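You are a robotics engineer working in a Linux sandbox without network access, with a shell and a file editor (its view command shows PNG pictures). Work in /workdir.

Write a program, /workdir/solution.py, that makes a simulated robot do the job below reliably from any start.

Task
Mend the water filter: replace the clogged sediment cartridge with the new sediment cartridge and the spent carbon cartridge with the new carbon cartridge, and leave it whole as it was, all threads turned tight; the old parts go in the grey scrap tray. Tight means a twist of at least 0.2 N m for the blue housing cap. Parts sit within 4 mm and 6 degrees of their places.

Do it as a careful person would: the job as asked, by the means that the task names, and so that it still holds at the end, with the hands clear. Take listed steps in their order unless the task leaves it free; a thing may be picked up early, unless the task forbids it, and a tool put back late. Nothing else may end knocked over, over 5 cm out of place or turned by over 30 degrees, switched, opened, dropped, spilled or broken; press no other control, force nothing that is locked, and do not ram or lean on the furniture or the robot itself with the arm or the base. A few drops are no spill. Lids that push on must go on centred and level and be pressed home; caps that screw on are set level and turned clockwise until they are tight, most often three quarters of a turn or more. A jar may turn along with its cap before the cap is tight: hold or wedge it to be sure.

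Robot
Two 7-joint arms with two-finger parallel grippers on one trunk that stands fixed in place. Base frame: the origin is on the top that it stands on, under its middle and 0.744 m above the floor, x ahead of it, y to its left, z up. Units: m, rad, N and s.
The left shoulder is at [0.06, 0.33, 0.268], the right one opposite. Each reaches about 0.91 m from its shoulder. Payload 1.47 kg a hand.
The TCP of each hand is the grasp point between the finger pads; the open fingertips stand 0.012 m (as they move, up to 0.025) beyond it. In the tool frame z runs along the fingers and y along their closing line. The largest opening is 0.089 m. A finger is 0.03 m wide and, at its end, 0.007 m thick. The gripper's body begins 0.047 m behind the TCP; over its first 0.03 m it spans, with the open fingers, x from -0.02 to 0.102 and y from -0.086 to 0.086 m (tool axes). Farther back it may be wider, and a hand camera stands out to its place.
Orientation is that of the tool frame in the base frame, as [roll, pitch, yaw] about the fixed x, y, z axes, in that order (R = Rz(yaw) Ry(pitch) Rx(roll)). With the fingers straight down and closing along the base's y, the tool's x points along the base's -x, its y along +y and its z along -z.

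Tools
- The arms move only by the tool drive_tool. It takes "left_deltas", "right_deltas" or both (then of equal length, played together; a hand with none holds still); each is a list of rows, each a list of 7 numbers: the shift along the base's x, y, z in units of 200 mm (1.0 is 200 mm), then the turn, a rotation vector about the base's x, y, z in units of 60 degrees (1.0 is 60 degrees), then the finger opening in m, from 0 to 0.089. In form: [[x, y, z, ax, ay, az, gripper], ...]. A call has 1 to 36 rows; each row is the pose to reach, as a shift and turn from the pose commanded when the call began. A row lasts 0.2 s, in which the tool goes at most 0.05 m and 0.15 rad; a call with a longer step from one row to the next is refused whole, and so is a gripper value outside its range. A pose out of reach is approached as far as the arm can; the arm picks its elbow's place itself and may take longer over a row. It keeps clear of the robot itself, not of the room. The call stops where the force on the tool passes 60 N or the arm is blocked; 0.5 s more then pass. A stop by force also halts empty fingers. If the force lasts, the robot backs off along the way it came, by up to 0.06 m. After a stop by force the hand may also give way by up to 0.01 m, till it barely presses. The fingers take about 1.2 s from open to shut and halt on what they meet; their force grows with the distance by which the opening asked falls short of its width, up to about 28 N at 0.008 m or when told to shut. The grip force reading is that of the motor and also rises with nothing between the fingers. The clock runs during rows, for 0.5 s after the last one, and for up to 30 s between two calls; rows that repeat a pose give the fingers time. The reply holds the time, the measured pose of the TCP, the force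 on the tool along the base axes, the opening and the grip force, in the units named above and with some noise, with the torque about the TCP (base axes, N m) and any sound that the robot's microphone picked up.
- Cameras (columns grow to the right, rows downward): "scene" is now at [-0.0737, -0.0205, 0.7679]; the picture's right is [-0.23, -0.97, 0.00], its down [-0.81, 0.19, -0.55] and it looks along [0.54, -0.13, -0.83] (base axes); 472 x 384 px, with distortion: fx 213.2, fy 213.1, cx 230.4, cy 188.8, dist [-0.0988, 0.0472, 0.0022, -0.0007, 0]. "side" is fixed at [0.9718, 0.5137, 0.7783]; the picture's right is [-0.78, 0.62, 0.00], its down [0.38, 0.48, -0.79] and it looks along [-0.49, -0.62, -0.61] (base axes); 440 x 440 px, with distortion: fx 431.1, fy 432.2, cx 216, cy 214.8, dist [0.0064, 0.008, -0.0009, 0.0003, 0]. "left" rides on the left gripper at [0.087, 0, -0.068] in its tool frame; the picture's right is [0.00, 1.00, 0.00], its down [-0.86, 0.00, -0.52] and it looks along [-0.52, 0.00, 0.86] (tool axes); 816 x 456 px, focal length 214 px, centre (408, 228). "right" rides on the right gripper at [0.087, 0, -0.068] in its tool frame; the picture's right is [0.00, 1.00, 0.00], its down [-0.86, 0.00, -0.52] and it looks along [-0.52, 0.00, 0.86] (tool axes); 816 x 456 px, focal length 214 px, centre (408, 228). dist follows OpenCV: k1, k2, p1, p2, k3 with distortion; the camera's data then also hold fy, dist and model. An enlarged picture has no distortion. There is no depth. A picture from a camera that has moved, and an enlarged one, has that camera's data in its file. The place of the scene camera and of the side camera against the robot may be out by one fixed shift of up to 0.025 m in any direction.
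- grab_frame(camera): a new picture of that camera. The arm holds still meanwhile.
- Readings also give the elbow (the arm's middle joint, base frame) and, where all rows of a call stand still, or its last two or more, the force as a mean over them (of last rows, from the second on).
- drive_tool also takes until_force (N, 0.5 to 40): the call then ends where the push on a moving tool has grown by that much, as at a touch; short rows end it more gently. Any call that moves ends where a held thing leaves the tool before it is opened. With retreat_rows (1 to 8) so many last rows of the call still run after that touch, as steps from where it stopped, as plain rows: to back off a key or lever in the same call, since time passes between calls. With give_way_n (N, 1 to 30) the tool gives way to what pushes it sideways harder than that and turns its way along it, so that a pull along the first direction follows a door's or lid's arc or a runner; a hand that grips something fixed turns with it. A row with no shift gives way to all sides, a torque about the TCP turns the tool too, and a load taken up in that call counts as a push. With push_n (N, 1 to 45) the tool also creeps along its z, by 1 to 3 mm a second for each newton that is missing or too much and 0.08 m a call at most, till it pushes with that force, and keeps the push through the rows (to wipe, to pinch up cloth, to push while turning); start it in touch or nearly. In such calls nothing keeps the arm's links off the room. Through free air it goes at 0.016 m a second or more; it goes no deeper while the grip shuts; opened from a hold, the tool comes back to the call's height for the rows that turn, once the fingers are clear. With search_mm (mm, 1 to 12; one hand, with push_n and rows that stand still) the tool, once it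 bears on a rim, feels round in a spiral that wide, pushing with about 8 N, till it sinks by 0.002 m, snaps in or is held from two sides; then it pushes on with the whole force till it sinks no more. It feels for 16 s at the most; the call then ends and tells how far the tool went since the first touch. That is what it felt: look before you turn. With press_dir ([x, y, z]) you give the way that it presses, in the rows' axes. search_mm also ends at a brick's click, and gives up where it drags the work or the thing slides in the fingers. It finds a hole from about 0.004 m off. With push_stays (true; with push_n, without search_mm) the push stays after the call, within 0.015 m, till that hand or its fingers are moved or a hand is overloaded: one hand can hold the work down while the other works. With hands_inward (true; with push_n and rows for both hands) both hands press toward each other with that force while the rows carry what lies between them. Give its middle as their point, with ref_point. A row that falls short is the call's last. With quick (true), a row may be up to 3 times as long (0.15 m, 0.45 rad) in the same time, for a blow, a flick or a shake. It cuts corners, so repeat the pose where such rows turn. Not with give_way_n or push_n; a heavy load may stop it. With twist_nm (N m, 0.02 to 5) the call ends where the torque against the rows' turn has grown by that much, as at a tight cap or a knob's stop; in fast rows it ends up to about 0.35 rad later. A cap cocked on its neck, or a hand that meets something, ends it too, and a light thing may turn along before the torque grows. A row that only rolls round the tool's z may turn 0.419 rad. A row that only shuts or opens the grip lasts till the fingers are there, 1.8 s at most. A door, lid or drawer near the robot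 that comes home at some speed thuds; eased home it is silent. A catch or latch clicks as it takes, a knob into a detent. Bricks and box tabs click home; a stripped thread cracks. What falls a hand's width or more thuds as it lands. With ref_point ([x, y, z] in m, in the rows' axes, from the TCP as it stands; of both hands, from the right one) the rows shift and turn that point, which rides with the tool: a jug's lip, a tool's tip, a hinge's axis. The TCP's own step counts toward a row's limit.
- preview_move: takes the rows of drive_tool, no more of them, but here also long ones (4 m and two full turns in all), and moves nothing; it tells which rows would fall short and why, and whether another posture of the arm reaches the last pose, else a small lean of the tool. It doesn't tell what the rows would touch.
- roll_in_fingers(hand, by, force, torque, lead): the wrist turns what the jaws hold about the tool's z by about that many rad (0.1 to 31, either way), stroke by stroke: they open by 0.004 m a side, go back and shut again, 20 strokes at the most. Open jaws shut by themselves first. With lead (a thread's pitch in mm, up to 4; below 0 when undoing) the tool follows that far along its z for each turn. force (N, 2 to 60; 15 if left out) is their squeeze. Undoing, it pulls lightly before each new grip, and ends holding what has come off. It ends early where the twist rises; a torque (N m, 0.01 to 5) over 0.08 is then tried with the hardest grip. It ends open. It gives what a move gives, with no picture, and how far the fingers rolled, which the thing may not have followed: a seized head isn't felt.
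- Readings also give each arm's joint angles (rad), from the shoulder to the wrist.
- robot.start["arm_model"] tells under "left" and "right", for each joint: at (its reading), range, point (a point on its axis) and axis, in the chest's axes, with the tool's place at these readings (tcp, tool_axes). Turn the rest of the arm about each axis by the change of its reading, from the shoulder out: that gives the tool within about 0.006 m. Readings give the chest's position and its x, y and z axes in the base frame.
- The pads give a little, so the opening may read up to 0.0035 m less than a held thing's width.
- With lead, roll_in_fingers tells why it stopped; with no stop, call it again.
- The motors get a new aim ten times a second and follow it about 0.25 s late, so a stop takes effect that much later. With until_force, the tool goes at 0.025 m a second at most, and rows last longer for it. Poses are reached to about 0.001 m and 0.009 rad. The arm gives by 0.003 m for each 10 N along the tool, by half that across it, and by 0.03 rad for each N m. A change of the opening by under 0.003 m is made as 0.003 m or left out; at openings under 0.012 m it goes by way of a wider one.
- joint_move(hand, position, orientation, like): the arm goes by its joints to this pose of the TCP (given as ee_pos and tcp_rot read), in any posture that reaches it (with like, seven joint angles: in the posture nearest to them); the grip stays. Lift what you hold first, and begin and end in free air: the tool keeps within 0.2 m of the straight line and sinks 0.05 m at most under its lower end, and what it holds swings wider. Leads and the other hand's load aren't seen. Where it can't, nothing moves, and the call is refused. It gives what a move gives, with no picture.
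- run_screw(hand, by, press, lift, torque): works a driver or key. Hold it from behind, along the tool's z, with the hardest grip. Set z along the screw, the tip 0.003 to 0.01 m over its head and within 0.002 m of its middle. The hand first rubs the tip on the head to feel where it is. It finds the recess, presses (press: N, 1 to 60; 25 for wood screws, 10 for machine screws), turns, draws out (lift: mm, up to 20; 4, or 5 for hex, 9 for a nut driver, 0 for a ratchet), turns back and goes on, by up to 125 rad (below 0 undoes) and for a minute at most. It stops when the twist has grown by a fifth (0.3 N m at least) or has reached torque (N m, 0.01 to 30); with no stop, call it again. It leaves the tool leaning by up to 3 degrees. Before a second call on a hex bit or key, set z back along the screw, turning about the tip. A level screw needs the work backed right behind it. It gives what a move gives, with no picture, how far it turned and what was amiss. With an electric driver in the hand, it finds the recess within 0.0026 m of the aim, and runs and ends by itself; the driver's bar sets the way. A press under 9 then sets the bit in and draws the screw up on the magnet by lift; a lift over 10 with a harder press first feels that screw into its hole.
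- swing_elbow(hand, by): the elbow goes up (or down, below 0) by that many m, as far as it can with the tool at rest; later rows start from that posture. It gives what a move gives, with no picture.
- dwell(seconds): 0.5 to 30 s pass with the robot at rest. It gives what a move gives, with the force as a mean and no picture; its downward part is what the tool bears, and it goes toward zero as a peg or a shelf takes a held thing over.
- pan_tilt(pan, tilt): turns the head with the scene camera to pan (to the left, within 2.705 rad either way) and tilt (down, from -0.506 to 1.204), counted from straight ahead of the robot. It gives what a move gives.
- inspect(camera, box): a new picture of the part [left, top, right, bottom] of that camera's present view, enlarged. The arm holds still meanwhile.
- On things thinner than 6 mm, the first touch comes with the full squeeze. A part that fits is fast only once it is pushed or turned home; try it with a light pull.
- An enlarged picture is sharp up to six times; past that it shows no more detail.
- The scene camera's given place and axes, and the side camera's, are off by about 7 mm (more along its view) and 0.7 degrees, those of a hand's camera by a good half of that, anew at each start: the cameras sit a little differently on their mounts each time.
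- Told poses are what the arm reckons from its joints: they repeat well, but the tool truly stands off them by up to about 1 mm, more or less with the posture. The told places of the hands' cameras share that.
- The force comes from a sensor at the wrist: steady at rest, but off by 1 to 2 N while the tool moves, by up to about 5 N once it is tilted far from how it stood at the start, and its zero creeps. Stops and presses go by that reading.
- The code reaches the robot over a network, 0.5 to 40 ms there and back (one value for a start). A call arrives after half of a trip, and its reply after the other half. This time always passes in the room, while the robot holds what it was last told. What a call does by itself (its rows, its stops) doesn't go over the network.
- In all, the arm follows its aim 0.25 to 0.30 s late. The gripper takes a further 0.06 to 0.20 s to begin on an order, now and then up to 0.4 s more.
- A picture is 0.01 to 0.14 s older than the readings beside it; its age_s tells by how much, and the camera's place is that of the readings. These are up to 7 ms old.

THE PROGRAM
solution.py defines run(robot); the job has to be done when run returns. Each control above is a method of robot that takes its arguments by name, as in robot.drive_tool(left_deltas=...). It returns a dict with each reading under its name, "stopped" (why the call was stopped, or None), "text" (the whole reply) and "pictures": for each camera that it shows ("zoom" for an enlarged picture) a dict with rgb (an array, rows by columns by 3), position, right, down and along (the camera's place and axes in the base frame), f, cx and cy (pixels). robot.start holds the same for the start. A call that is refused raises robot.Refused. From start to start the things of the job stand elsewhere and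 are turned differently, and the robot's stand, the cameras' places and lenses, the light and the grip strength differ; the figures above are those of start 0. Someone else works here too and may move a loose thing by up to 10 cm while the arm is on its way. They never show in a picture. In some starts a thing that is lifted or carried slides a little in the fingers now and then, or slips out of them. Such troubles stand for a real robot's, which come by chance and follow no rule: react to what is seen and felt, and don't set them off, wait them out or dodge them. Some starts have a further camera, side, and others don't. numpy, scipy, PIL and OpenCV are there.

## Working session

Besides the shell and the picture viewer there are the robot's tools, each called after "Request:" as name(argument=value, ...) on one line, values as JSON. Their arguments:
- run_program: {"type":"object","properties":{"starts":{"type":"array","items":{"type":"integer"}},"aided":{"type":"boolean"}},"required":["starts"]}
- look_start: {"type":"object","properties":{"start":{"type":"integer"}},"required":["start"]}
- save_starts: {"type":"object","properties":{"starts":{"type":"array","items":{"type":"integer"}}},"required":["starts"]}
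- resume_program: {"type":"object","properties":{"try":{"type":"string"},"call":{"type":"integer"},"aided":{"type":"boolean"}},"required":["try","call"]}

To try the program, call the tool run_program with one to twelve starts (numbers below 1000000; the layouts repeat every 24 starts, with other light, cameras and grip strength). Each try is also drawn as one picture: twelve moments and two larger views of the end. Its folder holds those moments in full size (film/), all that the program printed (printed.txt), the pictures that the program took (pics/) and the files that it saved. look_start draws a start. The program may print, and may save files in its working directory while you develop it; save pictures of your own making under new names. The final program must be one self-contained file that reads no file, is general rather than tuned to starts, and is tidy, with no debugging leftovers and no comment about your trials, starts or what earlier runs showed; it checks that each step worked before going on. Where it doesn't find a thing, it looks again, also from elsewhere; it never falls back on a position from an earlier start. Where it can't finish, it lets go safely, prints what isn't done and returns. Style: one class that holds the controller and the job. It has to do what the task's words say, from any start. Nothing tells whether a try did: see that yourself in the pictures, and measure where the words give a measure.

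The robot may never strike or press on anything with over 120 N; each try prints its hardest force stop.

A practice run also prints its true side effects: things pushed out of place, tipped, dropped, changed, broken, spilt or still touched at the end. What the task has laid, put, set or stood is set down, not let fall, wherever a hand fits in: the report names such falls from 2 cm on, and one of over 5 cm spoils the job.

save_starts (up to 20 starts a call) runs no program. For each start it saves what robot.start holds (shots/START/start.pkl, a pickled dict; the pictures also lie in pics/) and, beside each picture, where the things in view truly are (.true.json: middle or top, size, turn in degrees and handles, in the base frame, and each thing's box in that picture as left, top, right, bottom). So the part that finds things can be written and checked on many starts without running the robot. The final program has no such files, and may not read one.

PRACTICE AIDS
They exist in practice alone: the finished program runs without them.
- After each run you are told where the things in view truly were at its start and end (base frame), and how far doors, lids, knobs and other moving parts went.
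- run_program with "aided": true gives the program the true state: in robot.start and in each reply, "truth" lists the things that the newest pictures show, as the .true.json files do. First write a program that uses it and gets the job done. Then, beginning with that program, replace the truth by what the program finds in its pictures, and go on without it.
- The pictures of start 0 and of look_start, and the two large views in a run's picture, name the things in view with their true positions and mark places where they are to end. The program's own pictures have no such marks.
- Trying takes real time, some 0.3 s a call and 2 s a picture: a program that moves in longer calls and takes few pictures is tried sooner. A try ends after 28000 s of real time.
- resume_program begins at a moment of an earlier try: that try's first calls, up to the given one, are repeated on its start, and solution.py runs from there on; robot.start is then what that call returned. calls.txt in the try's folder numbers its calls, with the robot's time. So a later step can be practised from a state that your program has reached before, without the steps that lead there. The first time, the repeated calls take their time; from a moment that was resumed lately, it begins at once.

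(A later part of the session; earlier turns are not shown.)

```bash
cd /workdir && cat mk.sh && cat src/00_head.py src/10_motion.py
```

```text
#!/bin/bash
cd /workdir; cat src/*.py > final.py; if [ "$1" = final ]; then cp final.py solution.py; else cat final.py dev.py $1 > solution.py; fi; python3 -c "import ast;ast.parse(open('solution.py').read())"; wc -l final.py
"""Replaces the sediment and carbon cartridges of a three stage water filter.

The hand cameras find the parts by matching the outlines of turned shapes in several views.
Grasps and paths are chosen against a model of what stands on the table, and each step is
checked by sight or touch before the next one begins.
"""
import itertools
import warnings
from types import SimpleNamespace

import cv2
import numpy as np
from scipy.optimize import least_squares
from scipy.spatial.transform import Rotation

UP, LEFTWARD = np.array([0.0, 0.0, 1.0]), np.array([0.0, 1.0, 0.0])

# The robot (m, rad). Each link of an arm is a vector in that link's own axes.
SHOULDER = {"left": np.array([0.06, 0.33, 0.268]), "right": np.array([0.06, -0.33, 0.268])}
OTHER = {"left": "right", "right": "left"}
JOINT_SIGNS = {"left": np.array([-1, 1, -1, 1, -1, 1, -1]), "right": np.ones(7)}
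UPPER_ARM, FOREARM, HAND = np.array([[0.0525, 0, 0.293], [-0.0775, 0, 0.3425], [-0.076, 0, 0.247]])
ARM_RADIUS = 0.048
WIDEST = 0.089
HAND_CAMERA = np.array([0.087, 0.0, -0.068])
FINGERS_DOWN = np.diag([1.0, -1.0, -1.0])

# How far the tool gives to a sideways push, beyond what its readings show (m per N).
GIVE = 0.00015

# For each joint, the range that is comfortable and the range that is allowed.
EASY_RANGE = np.array([[-1.6, -1.0, -1.0, 1.2, -2.0, -1.0, -2.0], [1.6, 1.2, 1.0, 2.6, 2.0, 2.1, 2.0]])
FULL_RANGE = np.array([[-2.6, -1.6, -2.0, 0.58, -2.9, -1.55, -2.9], [2.6, 1.7, 2.0, 3.05, 2.9, 2.6, 2.9]])

# Joint angles of either arm: waiting at the side, and looking over the table.
REST = np.array([0.24, -0.37, -0.6, 1.77, -0.2, 1.67, 0.2])
SURVEY = np.array([[0.33, -0.86, -0.35, 2.35, -0.38, 1.29, 0.35], [0.3, 0.05, -0.52, 1.65, 0.03, 1.15, -0.02],
                   [0.4, 0.0, 0.0, 1.77, 0.0, 0.92, 0.0], [0.85, -0.48, 0.0, 2.06, 0.0, 1.56, 0.0]])

# The parts' proportions (m); all are multiplied by the scale measured on the filter.
LENGTH, RADIUS, BORE = 0.120, 0.0221, 0.0074
CAP_HEIGHT, CAP_RADIUS = 0.068, 0.0323
KNOB_HEIGHT, KNOB_RADIUS = 0.021, 0.0202
SPACING = 0.0843
SEAT_HEIGHT, RIM_HEIGHT, CAP_MIDDLE = 0.031, 0.122, 0.145
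HOUSING_RADIUS = 0.029
INLET = (-0.36, 0.04, 0.052)

# The other things on the table (m).
TRAY_HALF_SIZES, LEAFLET_HALF_SIZES = (0.102, 0.131, 0.018), (0.21, 0.15, 0.008)

# The thread's rise per radian and in all (m); the twist that counts as tight, and that aimed at (N m).
THREAD_LEAD, THREAD_DEPTH = 0.004 / (2 * np.pi), 0.008
TIGHT, FIRM = 0.25, 0.45

# How deep a knob is gripped (m), and how far the wrist rolls to each side in a stroke (rad).
KNOB_BITE, STROKE = 0.016, 2.3

# How far a part may have slid down in the fingers and still be held; how far off the hand waits (m).
SAG, STAND_OFF = 0.016, 0.065

# The filter's housings, in their order.
STAGES = ("sediment", "carbon", "resin")

# How the cartridges look: the colour of the body, that of the ends, and the ends' chamfer.
LOOKS = {"new sediment cartridge": ("white", "white", 0.002),
         "new carbon cartridge": ("black", "green", 0.0),
         "clogged sediment cartridge": ("brown", "brown", 0.002),
         "spent carbon cartridge": ("grey", "olive", 0.0)}

# What a shape is recognised by: two kinds of edges, then colours. A shape's score is the product
# of its cues' scores; those listed with a floor and a power count for less than the others.
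CUES = ["ring", "side", "blue", "green", "black", "white", "brown", "grey", "olive", "hollow", "inside", "outside"]
CUE_WEIGHTS = {"ring": (0.1, 0.8), "side": (0.1, 0.5), "hollow": (0.1, 0.5), "outside": (0.1, 0.5)}
RECOGNISED, CERTAIN = 0.22, 0.42

# The table map: its corner, cell size and cell counts along x and y.
MAP_CORNER, MAP_CELL, MAP_SHAPE = np.array([-0.1, -0.8]), 0.004, (290, 400)


def unit(v):
    return v / np.maximum(np.linalg.norm(v, axis=-1, keepdims=True), 1e-9)


def turn(rotvec):
    return Rotation.from_rotvec(rotvec).as_matrix()


def rotvec(matrix):
    return Rotation.from_matrix(matrix).as_rotvec()


def heading(angle):
    return np.stack([np.cos(angle), np.sin(angle), 0 * angle], axis=-1)


def frame_about(axis):
    """Axes whose z is the given one and whose x is level."""
    x = unit(np.cross(UP, axis) + [1e-6, 0, 0])
    return np.column_stack([x, np.cross(axis, x), axis])


def link_frames(angles):
    """The axes of an arm's links, from the shoulder out, for an array of angles for each joint."""
    turns = [turn(angle[:, None] * (LEFTWARD if i % 2 else UP)) for i, angle in enumerate(angles)]
    return list(itertools.accumulate(turns, np.matmul))


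def arm_at(hand, joints):
    """For rows of joint angles: the tool's positions, its axes, and the centres of balls that cover the arm."""
    frames, shoulder = link_frames((joints * JOINT_SIGNS[hand]).T), SHOULDER[hand]
    elbow = shoulder + frames[2] @ UPPER_ARM
    balls = [shoulder + frames[1] @ offset for offset in ([0, 0.07, 0], [0, 0.05, 0.08], [0, 0, 0.16], [0, 0, 0.24])]
    balls += [elbow, elbow - 0.06 * frames[3][:, :, 1]]
    balls += [elbow + frames[3] @ (FOREARM * [1, 1, share]) for share in np.linspace(0.2, 1, 5)]
    return elbow + frames[3] @ FOREARM + frames[5] @ HAND, frames[6] * [-1, -1, 1], np.stack(balls, axis=1)


def joints_for(hand, positions, tools, q3, bend):
    """Joint angles for tool poses, given for each the third joint's angle and the sign of the sixth.

    The arm is solved for an assumed place of the wrist, which is then corrected in turn.
    """
    flanges, positions = tools * [-1, -1, 1], positions - SHOULDER[hand]
    upper, fore = np.linalg.norm([UPPER_ARM, FOREARM], axis=1)
    wrist, swivel = positions - HAND[2] * tools[:, :, 2], turn(q3[:, None] * UP)
    for _ in range(8):
        q4 = (np.arccos(np.clip((np.sum(wrist ** 2, axis=1) - upper ** 2 - fore ** 2) / (2 * upper * fore), -1, 1))
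              + np.arccos(UPPER_ARM @ FOREARM / (upper * fore)))
        x, y, z = np.einsum("nij,nj->in", swivel, UPPER_ARM + turn(q4[:, None] * LEFTWARD) @ FOREARM)
        ahead = np.sqrt(np.maximum(wrist[:, 0] ** 2 + wrist[:, 1] ** 2 - y ** 2, 0))
        q1 = np.arctan2(wrist[:, 1], wrist[:, 0]) - np.arctan2(y, ahead)
        q2 = np.arctan2(ahead, wrist[:, 2]) - np.arctan2(x, z)
        rest = link_frames([q1, q2, q3, q4])[3].transpose(0, 2, 1) @ flanges
        q7 = np.arctan2(bend * rest[:, 2, 1], -bend * rest[:, 2, 0])
        wrist = positions - flanges @ turn(-q7[:, None] * UP) @ HAND
    q5, q6 = np.arctan2(bend * rest[:, 1, 2], bend * rest[:, 0, 2]), bend * np.arccos(np.clip(rest[:, 2, 2], -1, 1))
    return np.column_stack([q1, q2, q3, q4, q5, q6, q7]) * JOINT_SIGNS[hand]


def solid(centre, frame, half_sizes, radius=0.0, wall=0.0):
    """A box whose upright edges are rounded out by radius; with a wall it is open at both ends."""
    return SimpleNamespace(centre=centre, frame=frame, half=np.array(half_sizes), radius=radius, wall=wall)


def distance_to(body, points):
    """The signed distance of points from a solid."""
    local = (points - body.centre).reshape(-1, 3) @ body.frame
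    x, y, z = (np.abs(local) - body.half).T
    aside = np.hypot(np.maximum(x, 0), np.maximum(y, 0)) + np.minimum(np.maximum(x, y), 0) - body.radius
    if body.wall:
        aside = np.maximum(aside, -aside - body.wall)
    outside = np.hypot(np.maximum(aside, 0), np.maximum(z, 0))
    return (outside + np.minimum(np.maximum(aside, z), 0)).reshape(points.shape[:-1])


def cell_distances(mask):
    """For each cell of the map, how far it is from the nearest one outside the mask."""
    return cv2.distanceTransform(mask.astype(np.uint8), cv2.DIST_L2, 5) * MAP_CELL


def lattice(*ranges):
    return np.stack(np.meshgrid(*ranges, indexing="ij"), axis=-1)


def fingertip(width):
    """How far the fingertips stand beyond the TCP; they swing out as the jaws close."""
    return np.sqrt(0.055 ** 2 - ((width - 0.018) / 2) ** 2) - 0.030


def hand_boxes(width):
    """The hand as boxes (x, y and z ranges in tool axes): first the jaws, then the body."""
    tip, gap = fingertip(width), width / 2
    jaw = [((-0.015, 0.015), (gap, gap + 0.008), (tip - 0.02, tip)),
           ((-0.015, 0.015), (gap, gap + 0.014), (tip - 0.045, tip - 0.02)),
           ((-0.015, 0.015), (gap, gap + 0.028), (tip - 0.056, tip - 0.045)),
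           ((-0.016, 0.016), (0.0, gap + 0.041), (-0.08, tip - 0.056))]
    return jaw + [(x, (-y[1], -y[0]), z) for x, y, z in jaw] + [
        ((-0.022, 0.04), (-0.05, 0.05), (-0.077, -0.047)),
        ((-0.04, 0.04), (-0.055, 0.055), (-0.14, -0.077)),
        ((0.04, 0.112), (-0.024, 0.024), (-0.12, -0.05)),
        ((-0.042, 0.042), (-0.042, 0.042), (-0.28, -0.14))]


def hand_points(width):
    """Points on the surface of the fingers, and points on that of the rest of the hand."""
    shells = []
    for box in hand_boxes(width):
        grid = lattice(*[np.linspace(low, high, 2 + int((high - low) / 0.0199)) for low, high in box])
        shell = np.ones(grid.shape[:3], bool)
        shell[1:-1, 1:-1, 1:-1] = False
        shells.append(grid[shell])
    return np.concatenate(shells[0:3] + shells[4:7]), np.concatenate(shells[3:4] + shells[7:])[::2]


def shape_points(kind):
    """Sample points of a part's outline and colours, one column each.

    The rows are: height on the axis, radius, place on the arc (-1 to 1), whether it is the
    far arc, the index of its cue in CUES, the end that must face the camera (or 0), and the
    least slope of the line of sight toward that end.
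    """
    rows = []

    def arc(height, radius, count, far=0, face=0, cue="ring", slope=0.2):
        for place in np.linspace(-1, 1, 2 * count + 1)[1::2]:
            rows.append((height, radius, place, far, CUES.index(cue), face, slope * abs(face)))

    def sides(heights, radius, face=0):
        rows.extend((h, radius, place, 0, CUES.index("side"), face, -0.4) for h in heights for place in (-1, 1))

    if kind == "cap":
        top = CAP_HEIGHT / 2
        shoulder = top - KNOB_HEIGHT
        for height, face in ((-top, -1), (shoulder - 0.001, 1)):
            arc(height, CAP_RADIUS, 9)
            arc(height, CAP_RADIUS, 9, 1, face)
        for far, slope in ((0, -1.2), (1, 0.2)):
            arc(top - 0.001, KNOB_RADIUS, 9, far, 1, slope=slope)
        sides(np.linspace(-top + 0.005, shoulder - 0.005, 5), CAP_RADIUS)
        sides([top - 0.005, top - 0.011], KNOB_RADIUS, 1)
        for height in (-0.026, -0.008, 0.01):
            arc(height, CAP_RADIUS, 3, cue="blue")
        arc(top, 0.012, 3, 1, 1, "blue")
        arc(top, 0.008, 3, 1, 1, "outside", 0.6)
        arc(0.0, 0.001, 1, 1, 1, "blue", -0.7)
        for far in (0, 1):
            arc(-top, CAP_RADIUS - 0.004, 4, far, -1)
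            arc(-top, 0.01, 2, far, -1, "inside")
        return np.array(rows, np.float32).T

    body, ends, chamfer = LOOKS[kind]
    for end in (-1, 1):
        height = end * LENGTH / 2
        arc(height, RADIUS - chamfer, 4)
        arc(height, RADIUS - chamfer, 4, 1, end)
        for far in (0, 1):
            arc(height, BORE, 3, far, end)
            arc(height, 0.014, 2, far, end, ends)
            arc(height, 0.002, 1, far, end, "hollow")
        arc(height - end * 0.006, RADIUS, 2, cue=ends)
    sides(np.linspace(-0.05, 0.05, 6), RADIUS - 0.0005)
    for height in (-0.035, 0.0, 0.035):
        arc(height, RADIUS, 2, cue=body)
    return np.array(rows, np.float32).T


class FilterRepair:
    """The controller of both arms, and the job. A RuntimeError means that a step went wrong."""

    def __init__(self, robot):
        self.robot = robot
        self.reading = robot.start
        self.random = np.random.default_rng(0)
        self.opening = {hand: WIDEST for hand in SHOULDER}
        self.mount = {hand: np.zeros(6) for hand in SHOULDER}
        self.shapes = {kind: shape_points(kind) for kind in ["cap", *LOOKS]}
        self.hand = "left"
        self.aim = {hand: self.measured(hand) for hand in SHOULDER}
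        self.held = None
        self.scale, self.table = 1.03, 0.0
        self.filter = self.tray = None
        self.scenery = [solid(np.array([0.6, 0.0, 0.0]), np.eye(3), (0.38, 0.6, 0.26))]
        self.plain = np.ones(MAP_SHAPE)
        self.setbacks = 0

        def part(name, kind, slot, home):
            """slot is the housing that the part is in or on, and home the one where it belongs."""
            return SimpleNamespace(name=name, kind=kind, slot=slot, home=home, centre=None, axis=UP)

        self.caps = [part(f"{stage} housing's cap", "cap", slot, slot) for slot, stage in enumerate(STAGES)]
        self.new = [part(kind, kind, None, slot) for slot, kind in enumerate(list(LOOKS)[:2])]
        self.old = [part(kind, kind, slot, None) for slot, kind in enumerate(list(LOOKS)[2:])]
        self.parts = self.caps + self.new + self.old

    # ------------------------------------------------------------------ moving the working hand

    def measured(self, hand=None):
        hand = hand or self.hand
        return (np.array(self.reading[hand + "_ee_pos"]),
                Rotation.from_euler("xyz", self.reading[hand + "_tcp_rot"]).as_matrix())

    def sensed(self, name):
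        return np.array(self.reading[f"{self.hand}_{name}"])

    def still_holds(self):
        return self.sensed("width") > self.held.width - 0.012 and self.sensed("grasp_force") > 8

    def note(self, reading):
        """Takes in the reply to a move, and tells whether the move was stopped."""
        self.reading = reading
        if reading["stopped"]:
            self.aim[self.hand] = self.measured()
        if self.held and not self.still_holds():
            raise RuntimeError(f"the {self.held.part.name} slipped out of the fingers")
        return bool(reading["stopped"])

    def rows_to(self, poses):
        position, tool = self.aim[self.hand]
        return np.array([[*(p - position) / 0.2, *rotvec(r @ tool.T) * 3 / np.pi, self.opening[self.hand]]
                         for p, r in poses])

    def send(self, rows, **options):
        """One call of drive_tool. Keeps track of the commanded pose, from which the rows count."""
        reading = self.robot.drive_tool(**{self.hand + "_deltas": rows.tolist()}, **options)
        position, tool = self.aim[self.hand]
        self.aim[self.hand] = position + 0.2 * rows[-1, :3], turn(rows[-1, 3:6] * np.pi / 3) @ tool
        return self.note(reading)

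    def move(self, position, tool=None, step=0.03, **options):
        """Goes straight to a pose, by step metres a row. Tells whether it was stopped or fell short."""
        start, axes = self.aim[self.hand]
        swing = np.zeros(3) if tool is None else rotvec(tool @ axes.T)
        count = 1 + int(max(np.linalg.norm(position - start) / step, np.linalg.norm(swing) / 0.12))
        shares = np.linspace(0, 1, min(count, 36) + 1)[1:]
        rows = self.rows_to([(start + share * (position - start), turn(share * swing) @ axes) for share in shares])
        if self.send(rows, **options) or np.linalg.norm(self.measured()[0] - position) > 0.005:
            self.aim[self.hand] = self.measured()
            return True
        return False

    def shift(self, offset, **options):
        return self.move(self.aim[self.hand][0] + offset, **options)

    def grip(self, opening):
        self.opening[self.hand] = min(opening, WIDEST)
        self.send(self.rows_to([self.aim[self.hand]] * 3))

    def spin(self, angle, step, lead=0.0, **options):
        """Rolls the upright tool anticlockwise, by step radians a row, rising by lead metres a radian."""
        angles = np.linspace(0, angle, 2 + int(abs(angle) / step))[1:37]
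        rows = [[0, 0, a * lead / 0.2, 0, 0, a * 3 / np.pi, self.opening[self.hand]] for a in angles]
        return self.send(np.array(rows), **options)

    def in_reach(self, poses):
        """Asks the robot whether the hand can go through the poses on straight lines."""
        rows = self.rows_to(poses).tolist()
        return not rows or "every row is in reach" in self.robot.preview_move(**{self.hand + "_deltas": rows})["text"]

    def route(self, goal):
        """The joint angles at the corners of a short way to the goal's that keeps clear of things, or None."""
        start, ways = self.sensed("joint angles"), []
        for rises in sorted(itertools.product((0.0, 0.15, 0.3, 0.5, 0.8), repeat=2), key=sum):
            corners = np.array([start, start, goal, goal])
            corners[1:3, 1] = np.maximum(corners[1:3, 1] - rises, FULL_RANGE[0, 1])
            lengths = np.abs(np.diff(corners, axis=0)) @ [0.5, 0.5, 0.4, 0.4, 0.2, 0.25, 0.1]
            path = [np.linspace(a, b, int(length / 0.025) + 2)[1:] for a, b, length in zip(corners, corners[1:], lengths)]
            positions, tools, balls = arm_at(self.hand, np.vstack([start, *path]))
            gaps = np.min([*self.gaps(positions, tools, self.sensed("width"), self.held), self.arm_room(balls[:, 2:])], axis=0)
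            cost = np.sum(1 + (np.maximum(0.045 - gaps, 0) / 0.008) ** 2)
            ways.append((gaps.min() < min(0.006, gaps[0] - 0.002), cost, corners))
            if gaps.min() > min(0.045, gaps[0] - 0.001, gaps[-1] - 0.001) > 0.025:
                break
        blocked, _, corners = min(ways, key=lambda way: way[:2])
        return None if blocked else corners

    def swing_to(self, joints, pose=None):
        """Goes by the joints to a posture, ending at the tool pose if one is given. Tells whether there was a way."""
        corners = self.route(joints)
        if corners is None:
            return False
        hops = np.vstack([np.linspace(a, b, int(np.abs(b - a)[:6].max() / 0.9) + 2)[1:]
                          for a, b in zip(corners, corners[1:]) if np.any(a != b)] or [joints])
        poses = list(zip(*arm_at(self.hand, hops)[:2]))
        for like, (position, tool) in zip(hops, poses[:-1] + [pose or poses[-1]]):
            with warnings.catch_warnings():
                warnings.simplefilter("ignore", UserWarning)
                orientation = Rotation.from_matrix(tool).as_euler("xyz")
            try:
                reading = self.robot.joint_move(hand=self.hand, position=position.tolist(),
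                                                orientation=orientation.tolist(), like=like.tolist())
            except self.robot.Refused:
                return False
            self.aim[self.hand] = position, tool
            if self.note(reading):
                raise RuntimeError(f"the arm was stopped: {reading['stopped']}")
        return True

    def travel(self, position, tool, *later):
        """Goes to a tool pose, in a posture from which it can shift to later positions. Tells whether it could."""
        joints, costs = self.postures(self.hand, tool[None], *[stop[None] for stop in (position, *later)])
        costs = costs[:, 0] + 0.15 * np.abs(joints[:, 0] - self.sensed("joint angles")).sum(axis=1)
        return any(self.swing_to(joints[i, 0], (position, tool)) and self.in_reach([(stop, tool) for stop in later])
                   for i in np.argsort(costs)[:3] if np.isfinite(costs[i]))

    def assume(self, joints):
        if not self.swing_to(joints):
            raise RuntimeError("there is no free way for the arm")

    def use(self, hand):
        """Makes this the working hand; the other one waits at its side."""
        if hand != self.hand:
            self.assume(REST)
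            self.hand = hand
```

```bash
cd /workdir && cat src/20_model.py src/30_vision.py
```

```text
    # ------------------------------------------------------------------ what stands on the table

    def on_filter(self, slot, height, aside=0.0):
        """A point over the given housing (0 sediment, 1 carbon, 2 resin), in the parts' proportions."""
        x, y, yaw = self.filter
        return [x, y, self.table] + turn(yaw * UP) @ [(slot - 1) * SPACING, aside, height] * self.scale

    def seat(self, part, slot):
        """Where the middle of a cap or a cartridge is when it is in its place."""
        return self.on_filter(slot, CAP_MIDDLE if part.kind == "cap" else SEAT_HEIGHT + LENGTH / 2)

    def set_filter(self, pose, rises=(0.0, 0.0, 0.0)):
        """Puts the filter at (x, y, yaw) with the parts in it; rises tell how high the caps stand."""
        self.filter = np.array(pose)
        for part in self.parts:
            if part.slot is not None:
                part.centre = self.seat(part, part.slot) + (part.kind == "cap") * rises[part.slot] * UP
                part.axis = UP

    def pin_filter(self, slot, point):
        """Shifts the filter and the parts in it so that a housing's axis passes through a point."""
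        self.filter = self.filter + (point - self.on_filter(slot, 0)) * [1, 1, 0]
        for part in self.parts:
            if part.slot is not None:
                part.centre = np.append(self.on_filter(part.slot, 0)[:2], part.centre[2])

    def open_slots(self):
        return [slot for slot in range(3) if all(cap.slot != slot for cap in self.caps)]

    def vacant_slots(self, part):
        """The housings that the part could have fallen onto or into."""
        rivals = [other for other in (self.caps if part.kind == "cap" else self.parts) if other is not part]
        return [slot for slot in range(3) if all(other.slot != slot for other in rivals)]

    def in_tray(self, part):
        local = np.abs((part.centre - self.tray.centre) @ self.tray.frame)
        foot = part.centre[2] - self.underside(part, part.axis) - self.table
        return part.slot is None and np.all(local[:2] < self.tray.half[:2] - 0.015) and foot < 0.015

    @staticmethod
    def upright(part):
        return part.axis[2] > (0.94 if part.kind == "cap" else 0.99)

    def size(self, part):
        """Half the part's length, and its radius."""
        return np.array([CAP_HEIGHT / 2, CAP_RADIUS] if part.kind == "cap" else [LENGTH / 2, RADIUS]) * self.scale

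    def profile(self, part):
        """Heights on the part's axis, and its radii there."""
        half, radius = self.size(part)
        if part.kind != "cap":
            return np.linspace(-half, half, 5), np.full(5, radius)
        return (np.array([-half, -half / 3, half - KNOB_HEIGHT * self.scale, half]),
                np.array([radius] * 3 + [KNOB_RADIUS * self.scale]))

    def underside(self, part, axis):
        """How far the part's lowest point is below its middle."""
        heights, radii = self.profile(part)
        return np.max(radii * np.hypot(axis[..., :1], axis[..., 1:2]) - heights * axis[..., 2:], axis=-1)

    def solids(self, without=None):
        """Everything known on the table but the given part."""
        s, level = self.scale, np.eye(3)
        mast = self.robot.start["pictures"]["scene"]["position"] * np.array([0.3, 0.3, 0.0])
        bodies = [solid(mast, level, (0, 0, 0.8), 0.06), *self.scenery]
        for shoulder in SHOULDER.values():
            foot = shoulder * [1, 1, 0]
            bodies += [solid(foot, level, (0.08, 0.08, 0.004)), solid(foot, level, (0, 0, 0.02), 0.063),
                       solid(foot, level, (0, 0, 0.3), 0.052),
                       solid(shoulder + 0.07 * LEFTWARD, level, (0, 0, ARM_RADIUS), ARM_RADIUS)]
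        if self.tray is None:
            return bodies
        frame = turn(self.filter[2] * UP)
        bodies += [self.tray, solid(self.on_filter(1.06, 0.015, 0.012), frame, (0.136 * s, 0.058 * s, 0.016 * s)),
                   solid(self.on_filter(2.4, 0.06, 0.07), frame, (0, 0.025 * s, 0.06 * s), 0.012),
                   solid(self.on_filter(*INLET), frame, (0, 0, 0.015 * s), 0.009)]
        for slot in range(3):
            bodies.append(solid(self.on_filter(slot, RIM_HEIGHT / 2), frame, (0, 0, RIM_HEIGHT * s / 2),
                                HOUSING_RADIUS * s, 0.003))
        for part in self.parts:
            if part is not without and part.centre is not None:
                (half, radius), frame = self.size(part), frame_about(part.axis)
                knob = KNOB_HEIGHT * s / 2 if part.kind == "cap" else 0.0
                bodies.append(solid(part.centre - knob * part.axis, frame, (0, 0, half - knob), radius))
                if knob:
                    bodies.append(solid(part.centre, frame, (0, 0, half), KNOB_RADIUS * s))
        return bodies

    def clearance(self, points, without=None):
        """The points' distances from the things on the table, up to 0.1 m."""
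        flat = points.reshape(-1, 3)
        low, high, nearest = flat.min(axis=0), flat.max(axis=0), np.full(len(flat), 0.1)
        for body in self.solids(without):
            extent = np.abs(body.frame) @ (body.half + [body.radius, body.radius, 0]) + 0.1
            if np.all(low < body.centre + extent) and np.all(high > body.centre - extent):
                near = np.flatnonzero(flat[:, 2] < body.centre[2] + extent[2])
                for i in (1, 0):
                    near = near[np.abs(flat[near, i] - body.centre[i]) < extent[i]]
                nearest[near] = np.minimum(nearest[near], distance_to(body, flat[near]))
        return nearest.reshape(points.shape[:-1])

    def part_points(self, part, centre, axis):
        rings = [height * UP + radius * heading(np.arange(10) * np.pi / 5) for height, radius in zip(*self.profile(part))]
        return centre + np.concatenate(rings) @ frame_about(axis).T

    def gaps(self, positions, tools, width, hold=None, without=None):
        """At each tool pose, the room left for the fingers, for the rest of the hand, and for the load."""
        def room(points):
            points = positions[:, None] + points @ tools.transpose(0, 2, 1)
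            nearest = self.clearance(points, hold.part if hold else without)
            return np.minimum(nearest, points[..., 2] - self.table).min(axis=1)

        load = [self.part_points(hold.part, hold.centre, hold.axis)] if hold else []
        return [room(points) for points in (*hand_points(width), *load)]

    def arm_room(self, balls):
        return self.clearance(balls).min(axis=1) - ARM_RADIUS

    def postures(self, hand, tools, *stops):
        """The arm's postures for rows of tool axes, each to be taken through a row of every stop's positions.

        For each way to hold the elbow and the wrist, and for each row, returns the joint angles at the
        first stop and how awkward the posture is: 0 if easy, infinite if out of reach or in collision.
        """
        ways = lattice([0.0, -0.6, 0.6], [1.0, -1.0]).reshape(-1, 2)
        shape = (len(stops), len(ways), len(tools))
        positions = np.repeat(stops, len(ways), axis=0).reshape(-1, 3)
        q3, bend = np.tile(np.repeat(ways, len(tools), axis=0).T, len(stops))
        tools = np.tile(tools, (len(stops) * len(ways), 1, 1))
        joints = joints_for(hand, positions, tools, q3, bend)
        reached, _, balls = arm_at(hand, joints)
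        beyond = np.maximum(np.max((joints[:, None] - EASY_RANGE) / (FULL_RANGE - EASY_RANGE), axis=1), 0)
        cost = (3 * np.sum(beyond ** 2, axis=1) + joints ** 2 @ [0, 0, 0.5, 0, 0.15, 0, 0.02] + 1 + tools[:, 2, 2]
                + 2 * np.maximum(1 - np.abs(joints[:, 5]) / 0.4, 0) ** 2)
        for body in self.scenery:
            cost += 2 * np.clip((ARM_RADIUS + 0.01 - distance_to(body, balls[:, :2]).min(axis=1)) / 0.03, 0, 1)
        room = np.zeros(len(cost))
        possible = (np.linalg.norm(reached - positions, axis=1) < 0.006) & (beyond.max(axis=1) < 1)
        if possible.any():
            room[possible] = self.arm_room(balls[possible, 2:])
        cost = np.where(room > 0.006, cost + 4 * np.maximum(1 - room / 0.045, 0) ** 2, np.inf).reshape(shape)
        joints = joints.reshape(*shape, 7)
        return joints[0], np.where(np.ptp(joints, axis=0).max(axis=2) < 1.2, cost.max(axis=0), np.inf)

    def crowding(self, positions, tools, width, without):
        """How near the hand comes to things at each tool pose: 0 if clear, infinite if it touches."""
        fingers, body = self.gaps(positions, tools, width, without=without)
        cost = 2 * np.maximum(1 - fingers / 0.008, 0) ** 2 + 4 * np.maximum(1 - body / 0.035, 0) ** 2
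        return np.where((fingers > 0.0005) & (body > 0.004), cost, np.inf)

    def free_spots(self, part, hands, toward, count=8):
        """Roomy places on the bare table that the hands reach, the nearer to a point the better."""
        corners = [self.tray.centre + self.tray.frame @ (self.tray.half * [x, y, 0]) for x in (-1, 1) for y in (-1, 1)]
        known = corners + [self.on_filter(-0.5, 0), self.on_filter(2.5, 0), *SHOULDER.values()]
        known += [other.centre for other in self.parts if other.centre is not None]
        within = np.zeros(MAP_SHAPE, np.uint8)
        cells = ((np.array(known)[:, :2] - MAP_CORNER) / MAP_CELL)[:, ::-1].astype(np.int32)
        cv2.fillConvexPoly(within, cv2.convexHull(cells), 1)
        inset = cell_distances(within)
        points, plain, inset = (a[::3, ::3][inset[::3, ::3] > 0.01] for a in (self.map_points(0), self.plain, inset))
        room = self.clearance(points + 0.025 * UP, part)
        cost = (np.linalg.norm((points - toward)[:, :2], axis=1) + 5 * np.maximum(0.09 - room, 0)
                + 10 * np.maximum(0.045 - plain, 0) + 3 * np.maximum(0.07 - inset, 0))
        for hand in hands:
            away = np.linalg.norm((points - SHOULDER[hand])[:, :2], axis=1)
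            cost += 6 * np.maximum(np.abs(away - 0.46) - 0.15, 0)
        cost[room < self.size(part)[1] + 0.015] = np.inf
        spots = []
        while len(spots) < count and np.isfinite(cost.min()):
            best = np.argmin(cost)
            spots.append((points[best], 3 * cost[best]))
            cost[np.linalg.norm(points - points[best], axis=1) < 0.06] = np.inf
        return spots

    # ------------------------------------------------------------------ pictures

    def snapshot(self):
        return self.view_of(self.hand, self.robot.grab_frame(camera=self.hand)["pictures"][self.hand])

    def view_of(self, hand, picture):
        """A hand camera's picture with its geometry and the maps that shapes are matched on."""
        tcp, tool = self.measured(hand)
        view = SimpleNamespace(
            hand=hand, tool=tool, eye=np.array(picture["position"], float), f=float(picture["f"]),
            axes=np.column_stack([picture[k] for k in ("right", "down", "along")]),
            middle=np.array([picture["cx"], picture["cy"]], np.float32),
            rgb=cv2.GaussianBlur(np.asarray(picture["rgb"], np.float32), (0, 0), 0.7))
        view.free = np.ones(view.rgb.shape[:2], np.uint8)
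        for box in hand_boxes(self.reading[hand + "_width"])[:9]:
            grown = [(low - 0.004, high + 0.004) for low, high in box]
            view = self.hiding(view, tcp + np.array(list(itertools.product(*grown))) @ tool.T)
        view.colours = self.colour_maps(view)
        view.grain = {}
        return view

    def hiding(self, view, points):
        """The same view without the pixels that the points enclose."""
        hull = cv2.convexHull(np.clip(self.project(view, points)[0], -9999, 9999).astype(np.int32))
        return SimpleNamespace(**{**vars(view), "free": cv2.fillConvexPoly(view.free.copy(), hull, 0)})

    def colour_maps(self, view):
        """For each colour cue, how well each pixel fits it, from 0 to 1."""
        red, green, blue = cv2.split(view.rgb)
        light = (red + green + blue) / 3
        bright = np.percentile(light[::4, ::4], 85)
        level = light / bright
        spread = (view.rgb.max(axis=2) - view.rgb.min(axis=2)) / (light + 20)
        size = int(view.f / 10) | 1
        around = cv2.dilate(cv2.blur(light, (3, 3)), np.ones((size, size), np.uint8))

        def ramp(value, zero, one):
            return np.clip((value - zero) / (one - zero), 0, 1)

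        bluish = ramp((blue - np.maximum(red, green)) / (blue + 15), 0.15, 0.4)
        shaded = ramp(blue / (cv2.dilate(blue * bluish, np.ones((4 * size, 4 * size), np.uint8)) + 5), 0.6, 0.4)
        maps = {"blue": bluish, "inside": shaded, "outside": 1 - shaded,
                "olive": ramp((green - blue) / (green + 15), 0.12, 0.27) * ramp(np.abs(green - 1.1 * red) / (green + 15), 0.3, 0.18),
                "green": ramp((green - np.maximum(red, blue)) / (green + 15), 0.08, 0.22),
                "black": ramp(level, 0.45, 0.25),
                "white": ramp(level, 0.25, 0.5) * ramp(spread, 0.6, 0.35),
                "brown": ramp((red - green) / (red + 15), 0.15, 0.3) * ramp(level, 0.9, 0.65),
                "grey": ramp(level, 0.85, 0.6) * ramp(spread, 0.5, 0.25),
                "hollow": ramp(light / (around + 5), 0.8, 0.5)}
        return np.stack([maps[cue] for cue in CUES[2:]])

    def grain_map(self, view, blur):
        """The direction of the edges near each pixel, as a doubled angle scaled by their clarity."""
        if blur not in view.grain:
            image = np.log(cv2.GaussianBlur(view.rgb, (0, 0), 0.5 * blur) + 20)
            image += 1.5 * (image - image.mean(axis=2, keepdims=True))
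            gx, gy = (cv2.Sobel(image, cv2.CV_32F, *order) * (1 + 0.5 * blur) / 8 for order in ((1, 0), (0, 1)))
            xx, yy, xy = (cv2.GaussianBlur(a.sum(axis=2), (0, 0), blur) for a in (gx * gx, gy * gy, gx * gy))
            view.grain[blur] = np.stack([yy - xx, -2 * xy]) / (xx + yy + 0.003)
        return view.grain[blur]

    def camera(self, view):
        """A view's eye point and axes, corrected for how its camera sits on the hand."""
        mount = self.mount[view.hand]
        return view.eye + view.tool @ mount[:3], turn(view.tool @ mount[3:]) @ view.axes

    def project(self, view, points):
        """The points' pixels, and which of them lie in the picture and clear of the hand."""
        eye, axes = (a.astype(points.dtype) for a in self.camera(view))
        local = ((points - eye).reshape(-1, 3) @ axes).reshape(points.shape)
        pixels = local[..., :2] * (view.f / np.maximum(local[..., 2:], 0.003)) + view.middle
        rows, columns = self.cells(view, pixels)
        inside = (np.abs(pixels[..., 0] - columns) < 1) & (np.abs(pixels[..., 1] - rows) < 1)
        return pixels, inside & (local[..., 2] > 0.02) & (view.free[rows, columns] > 0)

    @staticmethod
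    def cells(view, pixels):
        height, width = view.free.shape
        return (np.clip(pixels[..., 1] + 0.5, 0, height - 1).astype(np.int32),
                np.clip(pixels[..., 0] + 0.5, 0, width - 1).astype(np.int32))

    # ------------------------------------------------------------------ matching shapes

    def outline(self, view, kind, centres, axes):
        """A shape's sample points at many poses: their pixels, outward normals and visibility."""
        height, radius, place, far, cue, face, slope = self.shapes[kind]
        height, radius = height * self.scale, radius * self.scale
        to_eye = self.camera(view)[0].astype(centres.dtype) - centres
        above = np.sum(to_eye * axes, axis=1, keepdims=True)
        aside = to_eye - above * axes
        away = np.linalg.norm(aside, axis=1, keepdims=True) + 1e-6
        front = aside / away
        limb = np.arccos(np.minimum(radius / away, 1))
        angle = far * np.pi + place * (limb + far * (np.pi - 2 * limb))
        cos, sin = np.cos(angle)[..., None], np.sin(angle)[..., None]
        front, across, axes = front[:, None], np.cross(axes, front)[:, None], axes[:, None]
        outward = cos * front + sin * across
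        tangent = np.where((cue == 1)[:, None], axes, cos * across - sin * front)
        points = centres[:, None] + height[:, None] * axes + radius[:, None] * outward
        pixels, seen = self.project(view, points)
        seen &= ((far > 0) | (away > radius)) & (face * (above - height) >= slope * away)
        for slot in self.open_slots() if kind != "cap" else []:
            x, y, z = np.moveaxis(points - self.on_filter(slot, RIM_HEIGHT).astype(points.dtype), -1, 0)
            seen &= (z > 0) | (np.hypot(x, y) > HOUSING_RADIUS * self.scale)
        eye, frame = (a.astype(centres.dtype) for a in self.camera(view))
        normal = np.cross(points - eye, tangent)
        normal *= np.sign(np.sum(normal * outward, axis=2, keepdims=True))
        return pixels, unit((normal.reshape(-1, 3) @ frame[:, :2]).reshape(pixels.shape)), seen

    def match(self, views, kind, centres, axes, slack):
        """How well a shape fits the views at each pose (about 0 to 1), to within slack metres."""
        cue = self.shapes[kind][4].astype(int)
        edge, cues = cue < 2, np.unique(cue)
        member = (cue[:, None] == cues).astype(np.float32)
        weights = np.full((len(centres), len(cues)), 4.0)
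        totals = np.where(cues >= CUES.index("inside"), 1.0, 0.2) * weights
        centres, axes = centres.astype(np.float32), np.broadcast_to(axes, centres.shape).astype(np.float32)
        in_view = np.zeros(len(centres))
        for view in views:
            shown = np.flatnonzero(self.project(view, centres)[1] | (len(centres) < 3000))
            if not len(shown):
                continue
            distance = np.maximum(np.linalg.norm(centres - view.eye, axis=1), 0.15)
            blur = 0.5 * slack * view.f / np.percentile(distance[shown], 25)
            grain = self.grain_map(view, float(1.5 ** max(0, round(np.log(blur) / np.log(1.5)))))
            for some in np.array_split(shown, 1 + len(shown) // 2000):
                pixels, normals, seen = self.outline(view, kind, centres[some], axes[some])
                rows, columns = self.cells(view, pixels)
                if kind != "cap":
                    seen &= view.colours[0, rows, columns] < 0.9
                nx, ny = normals[:, edge, 0], normals[:, edge, 1]
                cos, sin = grain[:, rows[:, edge], columns[:, edge]]
                fits = np.empty(seen.shape, np.float32)
                fits[:, edge] = cos * (ny * ny - nx * nx) - sin * 2 * nx * ny
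                fits[:, ~edge] = view.colours[cue[~edge] - 2, rows[:, ~edge], columns[:, ~edge]]
                totals[some] += (fits * seen) @ member / distance[some, None] ** 2
                weights[some] += seen @ member / distance[some, None] ** 2
                in_view[some] += seen[:, edge].mean(axis=1)
        floor, power = np.array([CUE_WEIGHTS.get(CUES[i], (0.0, 1.0)) for i in cues]).T
        score = np.prod((floor + (1 - floor) * np.maximum(totals / weights, 0)) ** power, axis=1)
        return score * np.minimum(in_view / 0.6, 1)

    def blue_area(self, view, parts):
        """The pixels that the caps among the parts cover; no edge shows within them."""
        area = np.zeros(view.free.shape, np.uint8)
        radius = self.shapes["cap"][1]
        for kind, centre, axis in parts:
            if kind == "cap":
                sunk = centre - axis * KNOB_HEIGHT * self.scale
                pixels = self.outline(view, kind, np.array([centre, sunk]), np.array([axis, axis]))[0]
                for corners in (pixels[0, radius > 0.03], pixels[:, radius < 0.03].reshape(-1, 2)):
                    cv2.fillConvexPoly(area, cv2.convexHull(np.clip(corners + 0.5, -9999, 9999).astype(np.int32)), 1)
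        return area

    def edges(self, view, part, span, covered):
        """The strongest edge within span metres of each outline point: pixels, normals, weights."""
        kind, centre, axis = part
        pixels, normals, seen = (a[0] for a in self.outline(view, kind, centre[None], axis[None]))
        seen &= (self.shapes[kind][4] < 2) & (covered[self.cells(view, pixels + 2 * normals)] == 0)
        reach = max(2.0, span * view.f / np.linalg.norm(centre - view.eye))
        steps = np.arange(-np.ceil(reach) - 1, np.ceil(reach) + 1.1, 0.5)
        lines = pixels[:, None] + steps[:, None] * normals[:, None]
        sideways = (normals[:, ::-1] * [1, -1])[:, None]
        profile = np.mean([cv2.remap(view.rgb, (lines + k * sideways).astype(np.float32), None, cv2.INTER_LINEAR,
                                     borderMode=cv2.BORDER_REPLICATE) for k in (-1, 0, 1)], axis=0)
        slope = profile[:, 2:] - profile[:, :-2]
        strength = np.linalg.norm(slope, axis=2)
        if kind == "cap":
            blue = (profile[..., 2] - profile[..., :2].max(axis=2)) / (profile[..., 2] + 15)
            strength *= blue[:, :-2] - blue[:, 2:] > 0.025
        steps = steps[1:-1]
        best = np.argmax((strength * np.exp(-(steps / reach) ** 2))[:, 1:-1], axis=1) + 1
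        before, peak, after = (strength[np.arange(len(best)), best + k] for k in (-1, 0, 1))
        offset = steps[best] + np.clip(0.25 * (after - before) / np.maximum(2 * peak - before - after, 0.01), -1, 1)
        return pixels + offset[:, None] * normals, normals, seen * (peak + 0.01) / (peak + 8)

    def fit(self, views, model, guess, sigma, spans):
        """Least squares fit of outlines to edges. model(values) lists (kind, centre, axis).

        Returns the values and the mean weight of the outline points that lie on an edge.
        """
        def misses(offsets):
            parts = model(guess + offsets * sigma)
            return np.concatenate([
                np.sum((self.outline(view, kind, centre[None], axis[None])[0][0] - pixels) * normals, axis=1)
                for (view, (kind, centre, axis)), (pixels, normals, _) in zip(itertools.product(views, parts), found)])

        offsets = np.zeros(len(guess))
        for span in spans:
            parts, found = model(guess + offsets * sigma), []
            for view in views:
                covered = self.blue_area(view, parts)
                found += [self.edges(view, part, span, covered) for part in parts]
            weights = np.concatenate([f[2] for f in found])
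            soft = max(0.7, 300 * span)

            def residuals(offsets):
                miss = misses(offsets)
                return np.concatenate([weights * miss / (1 + (miss / soft) ** 2) ** 0.4, 0.5 * offsets])

            offsets = least_squares(residuals, offsets, method="lm", max_nfev=5 * (len(guess) + 1)).x
        return guess + offsets * sigma, weights @ (np.abs(misses(offsets)) < 1.0) / (np.count_nonzero(weights) + 5)
```

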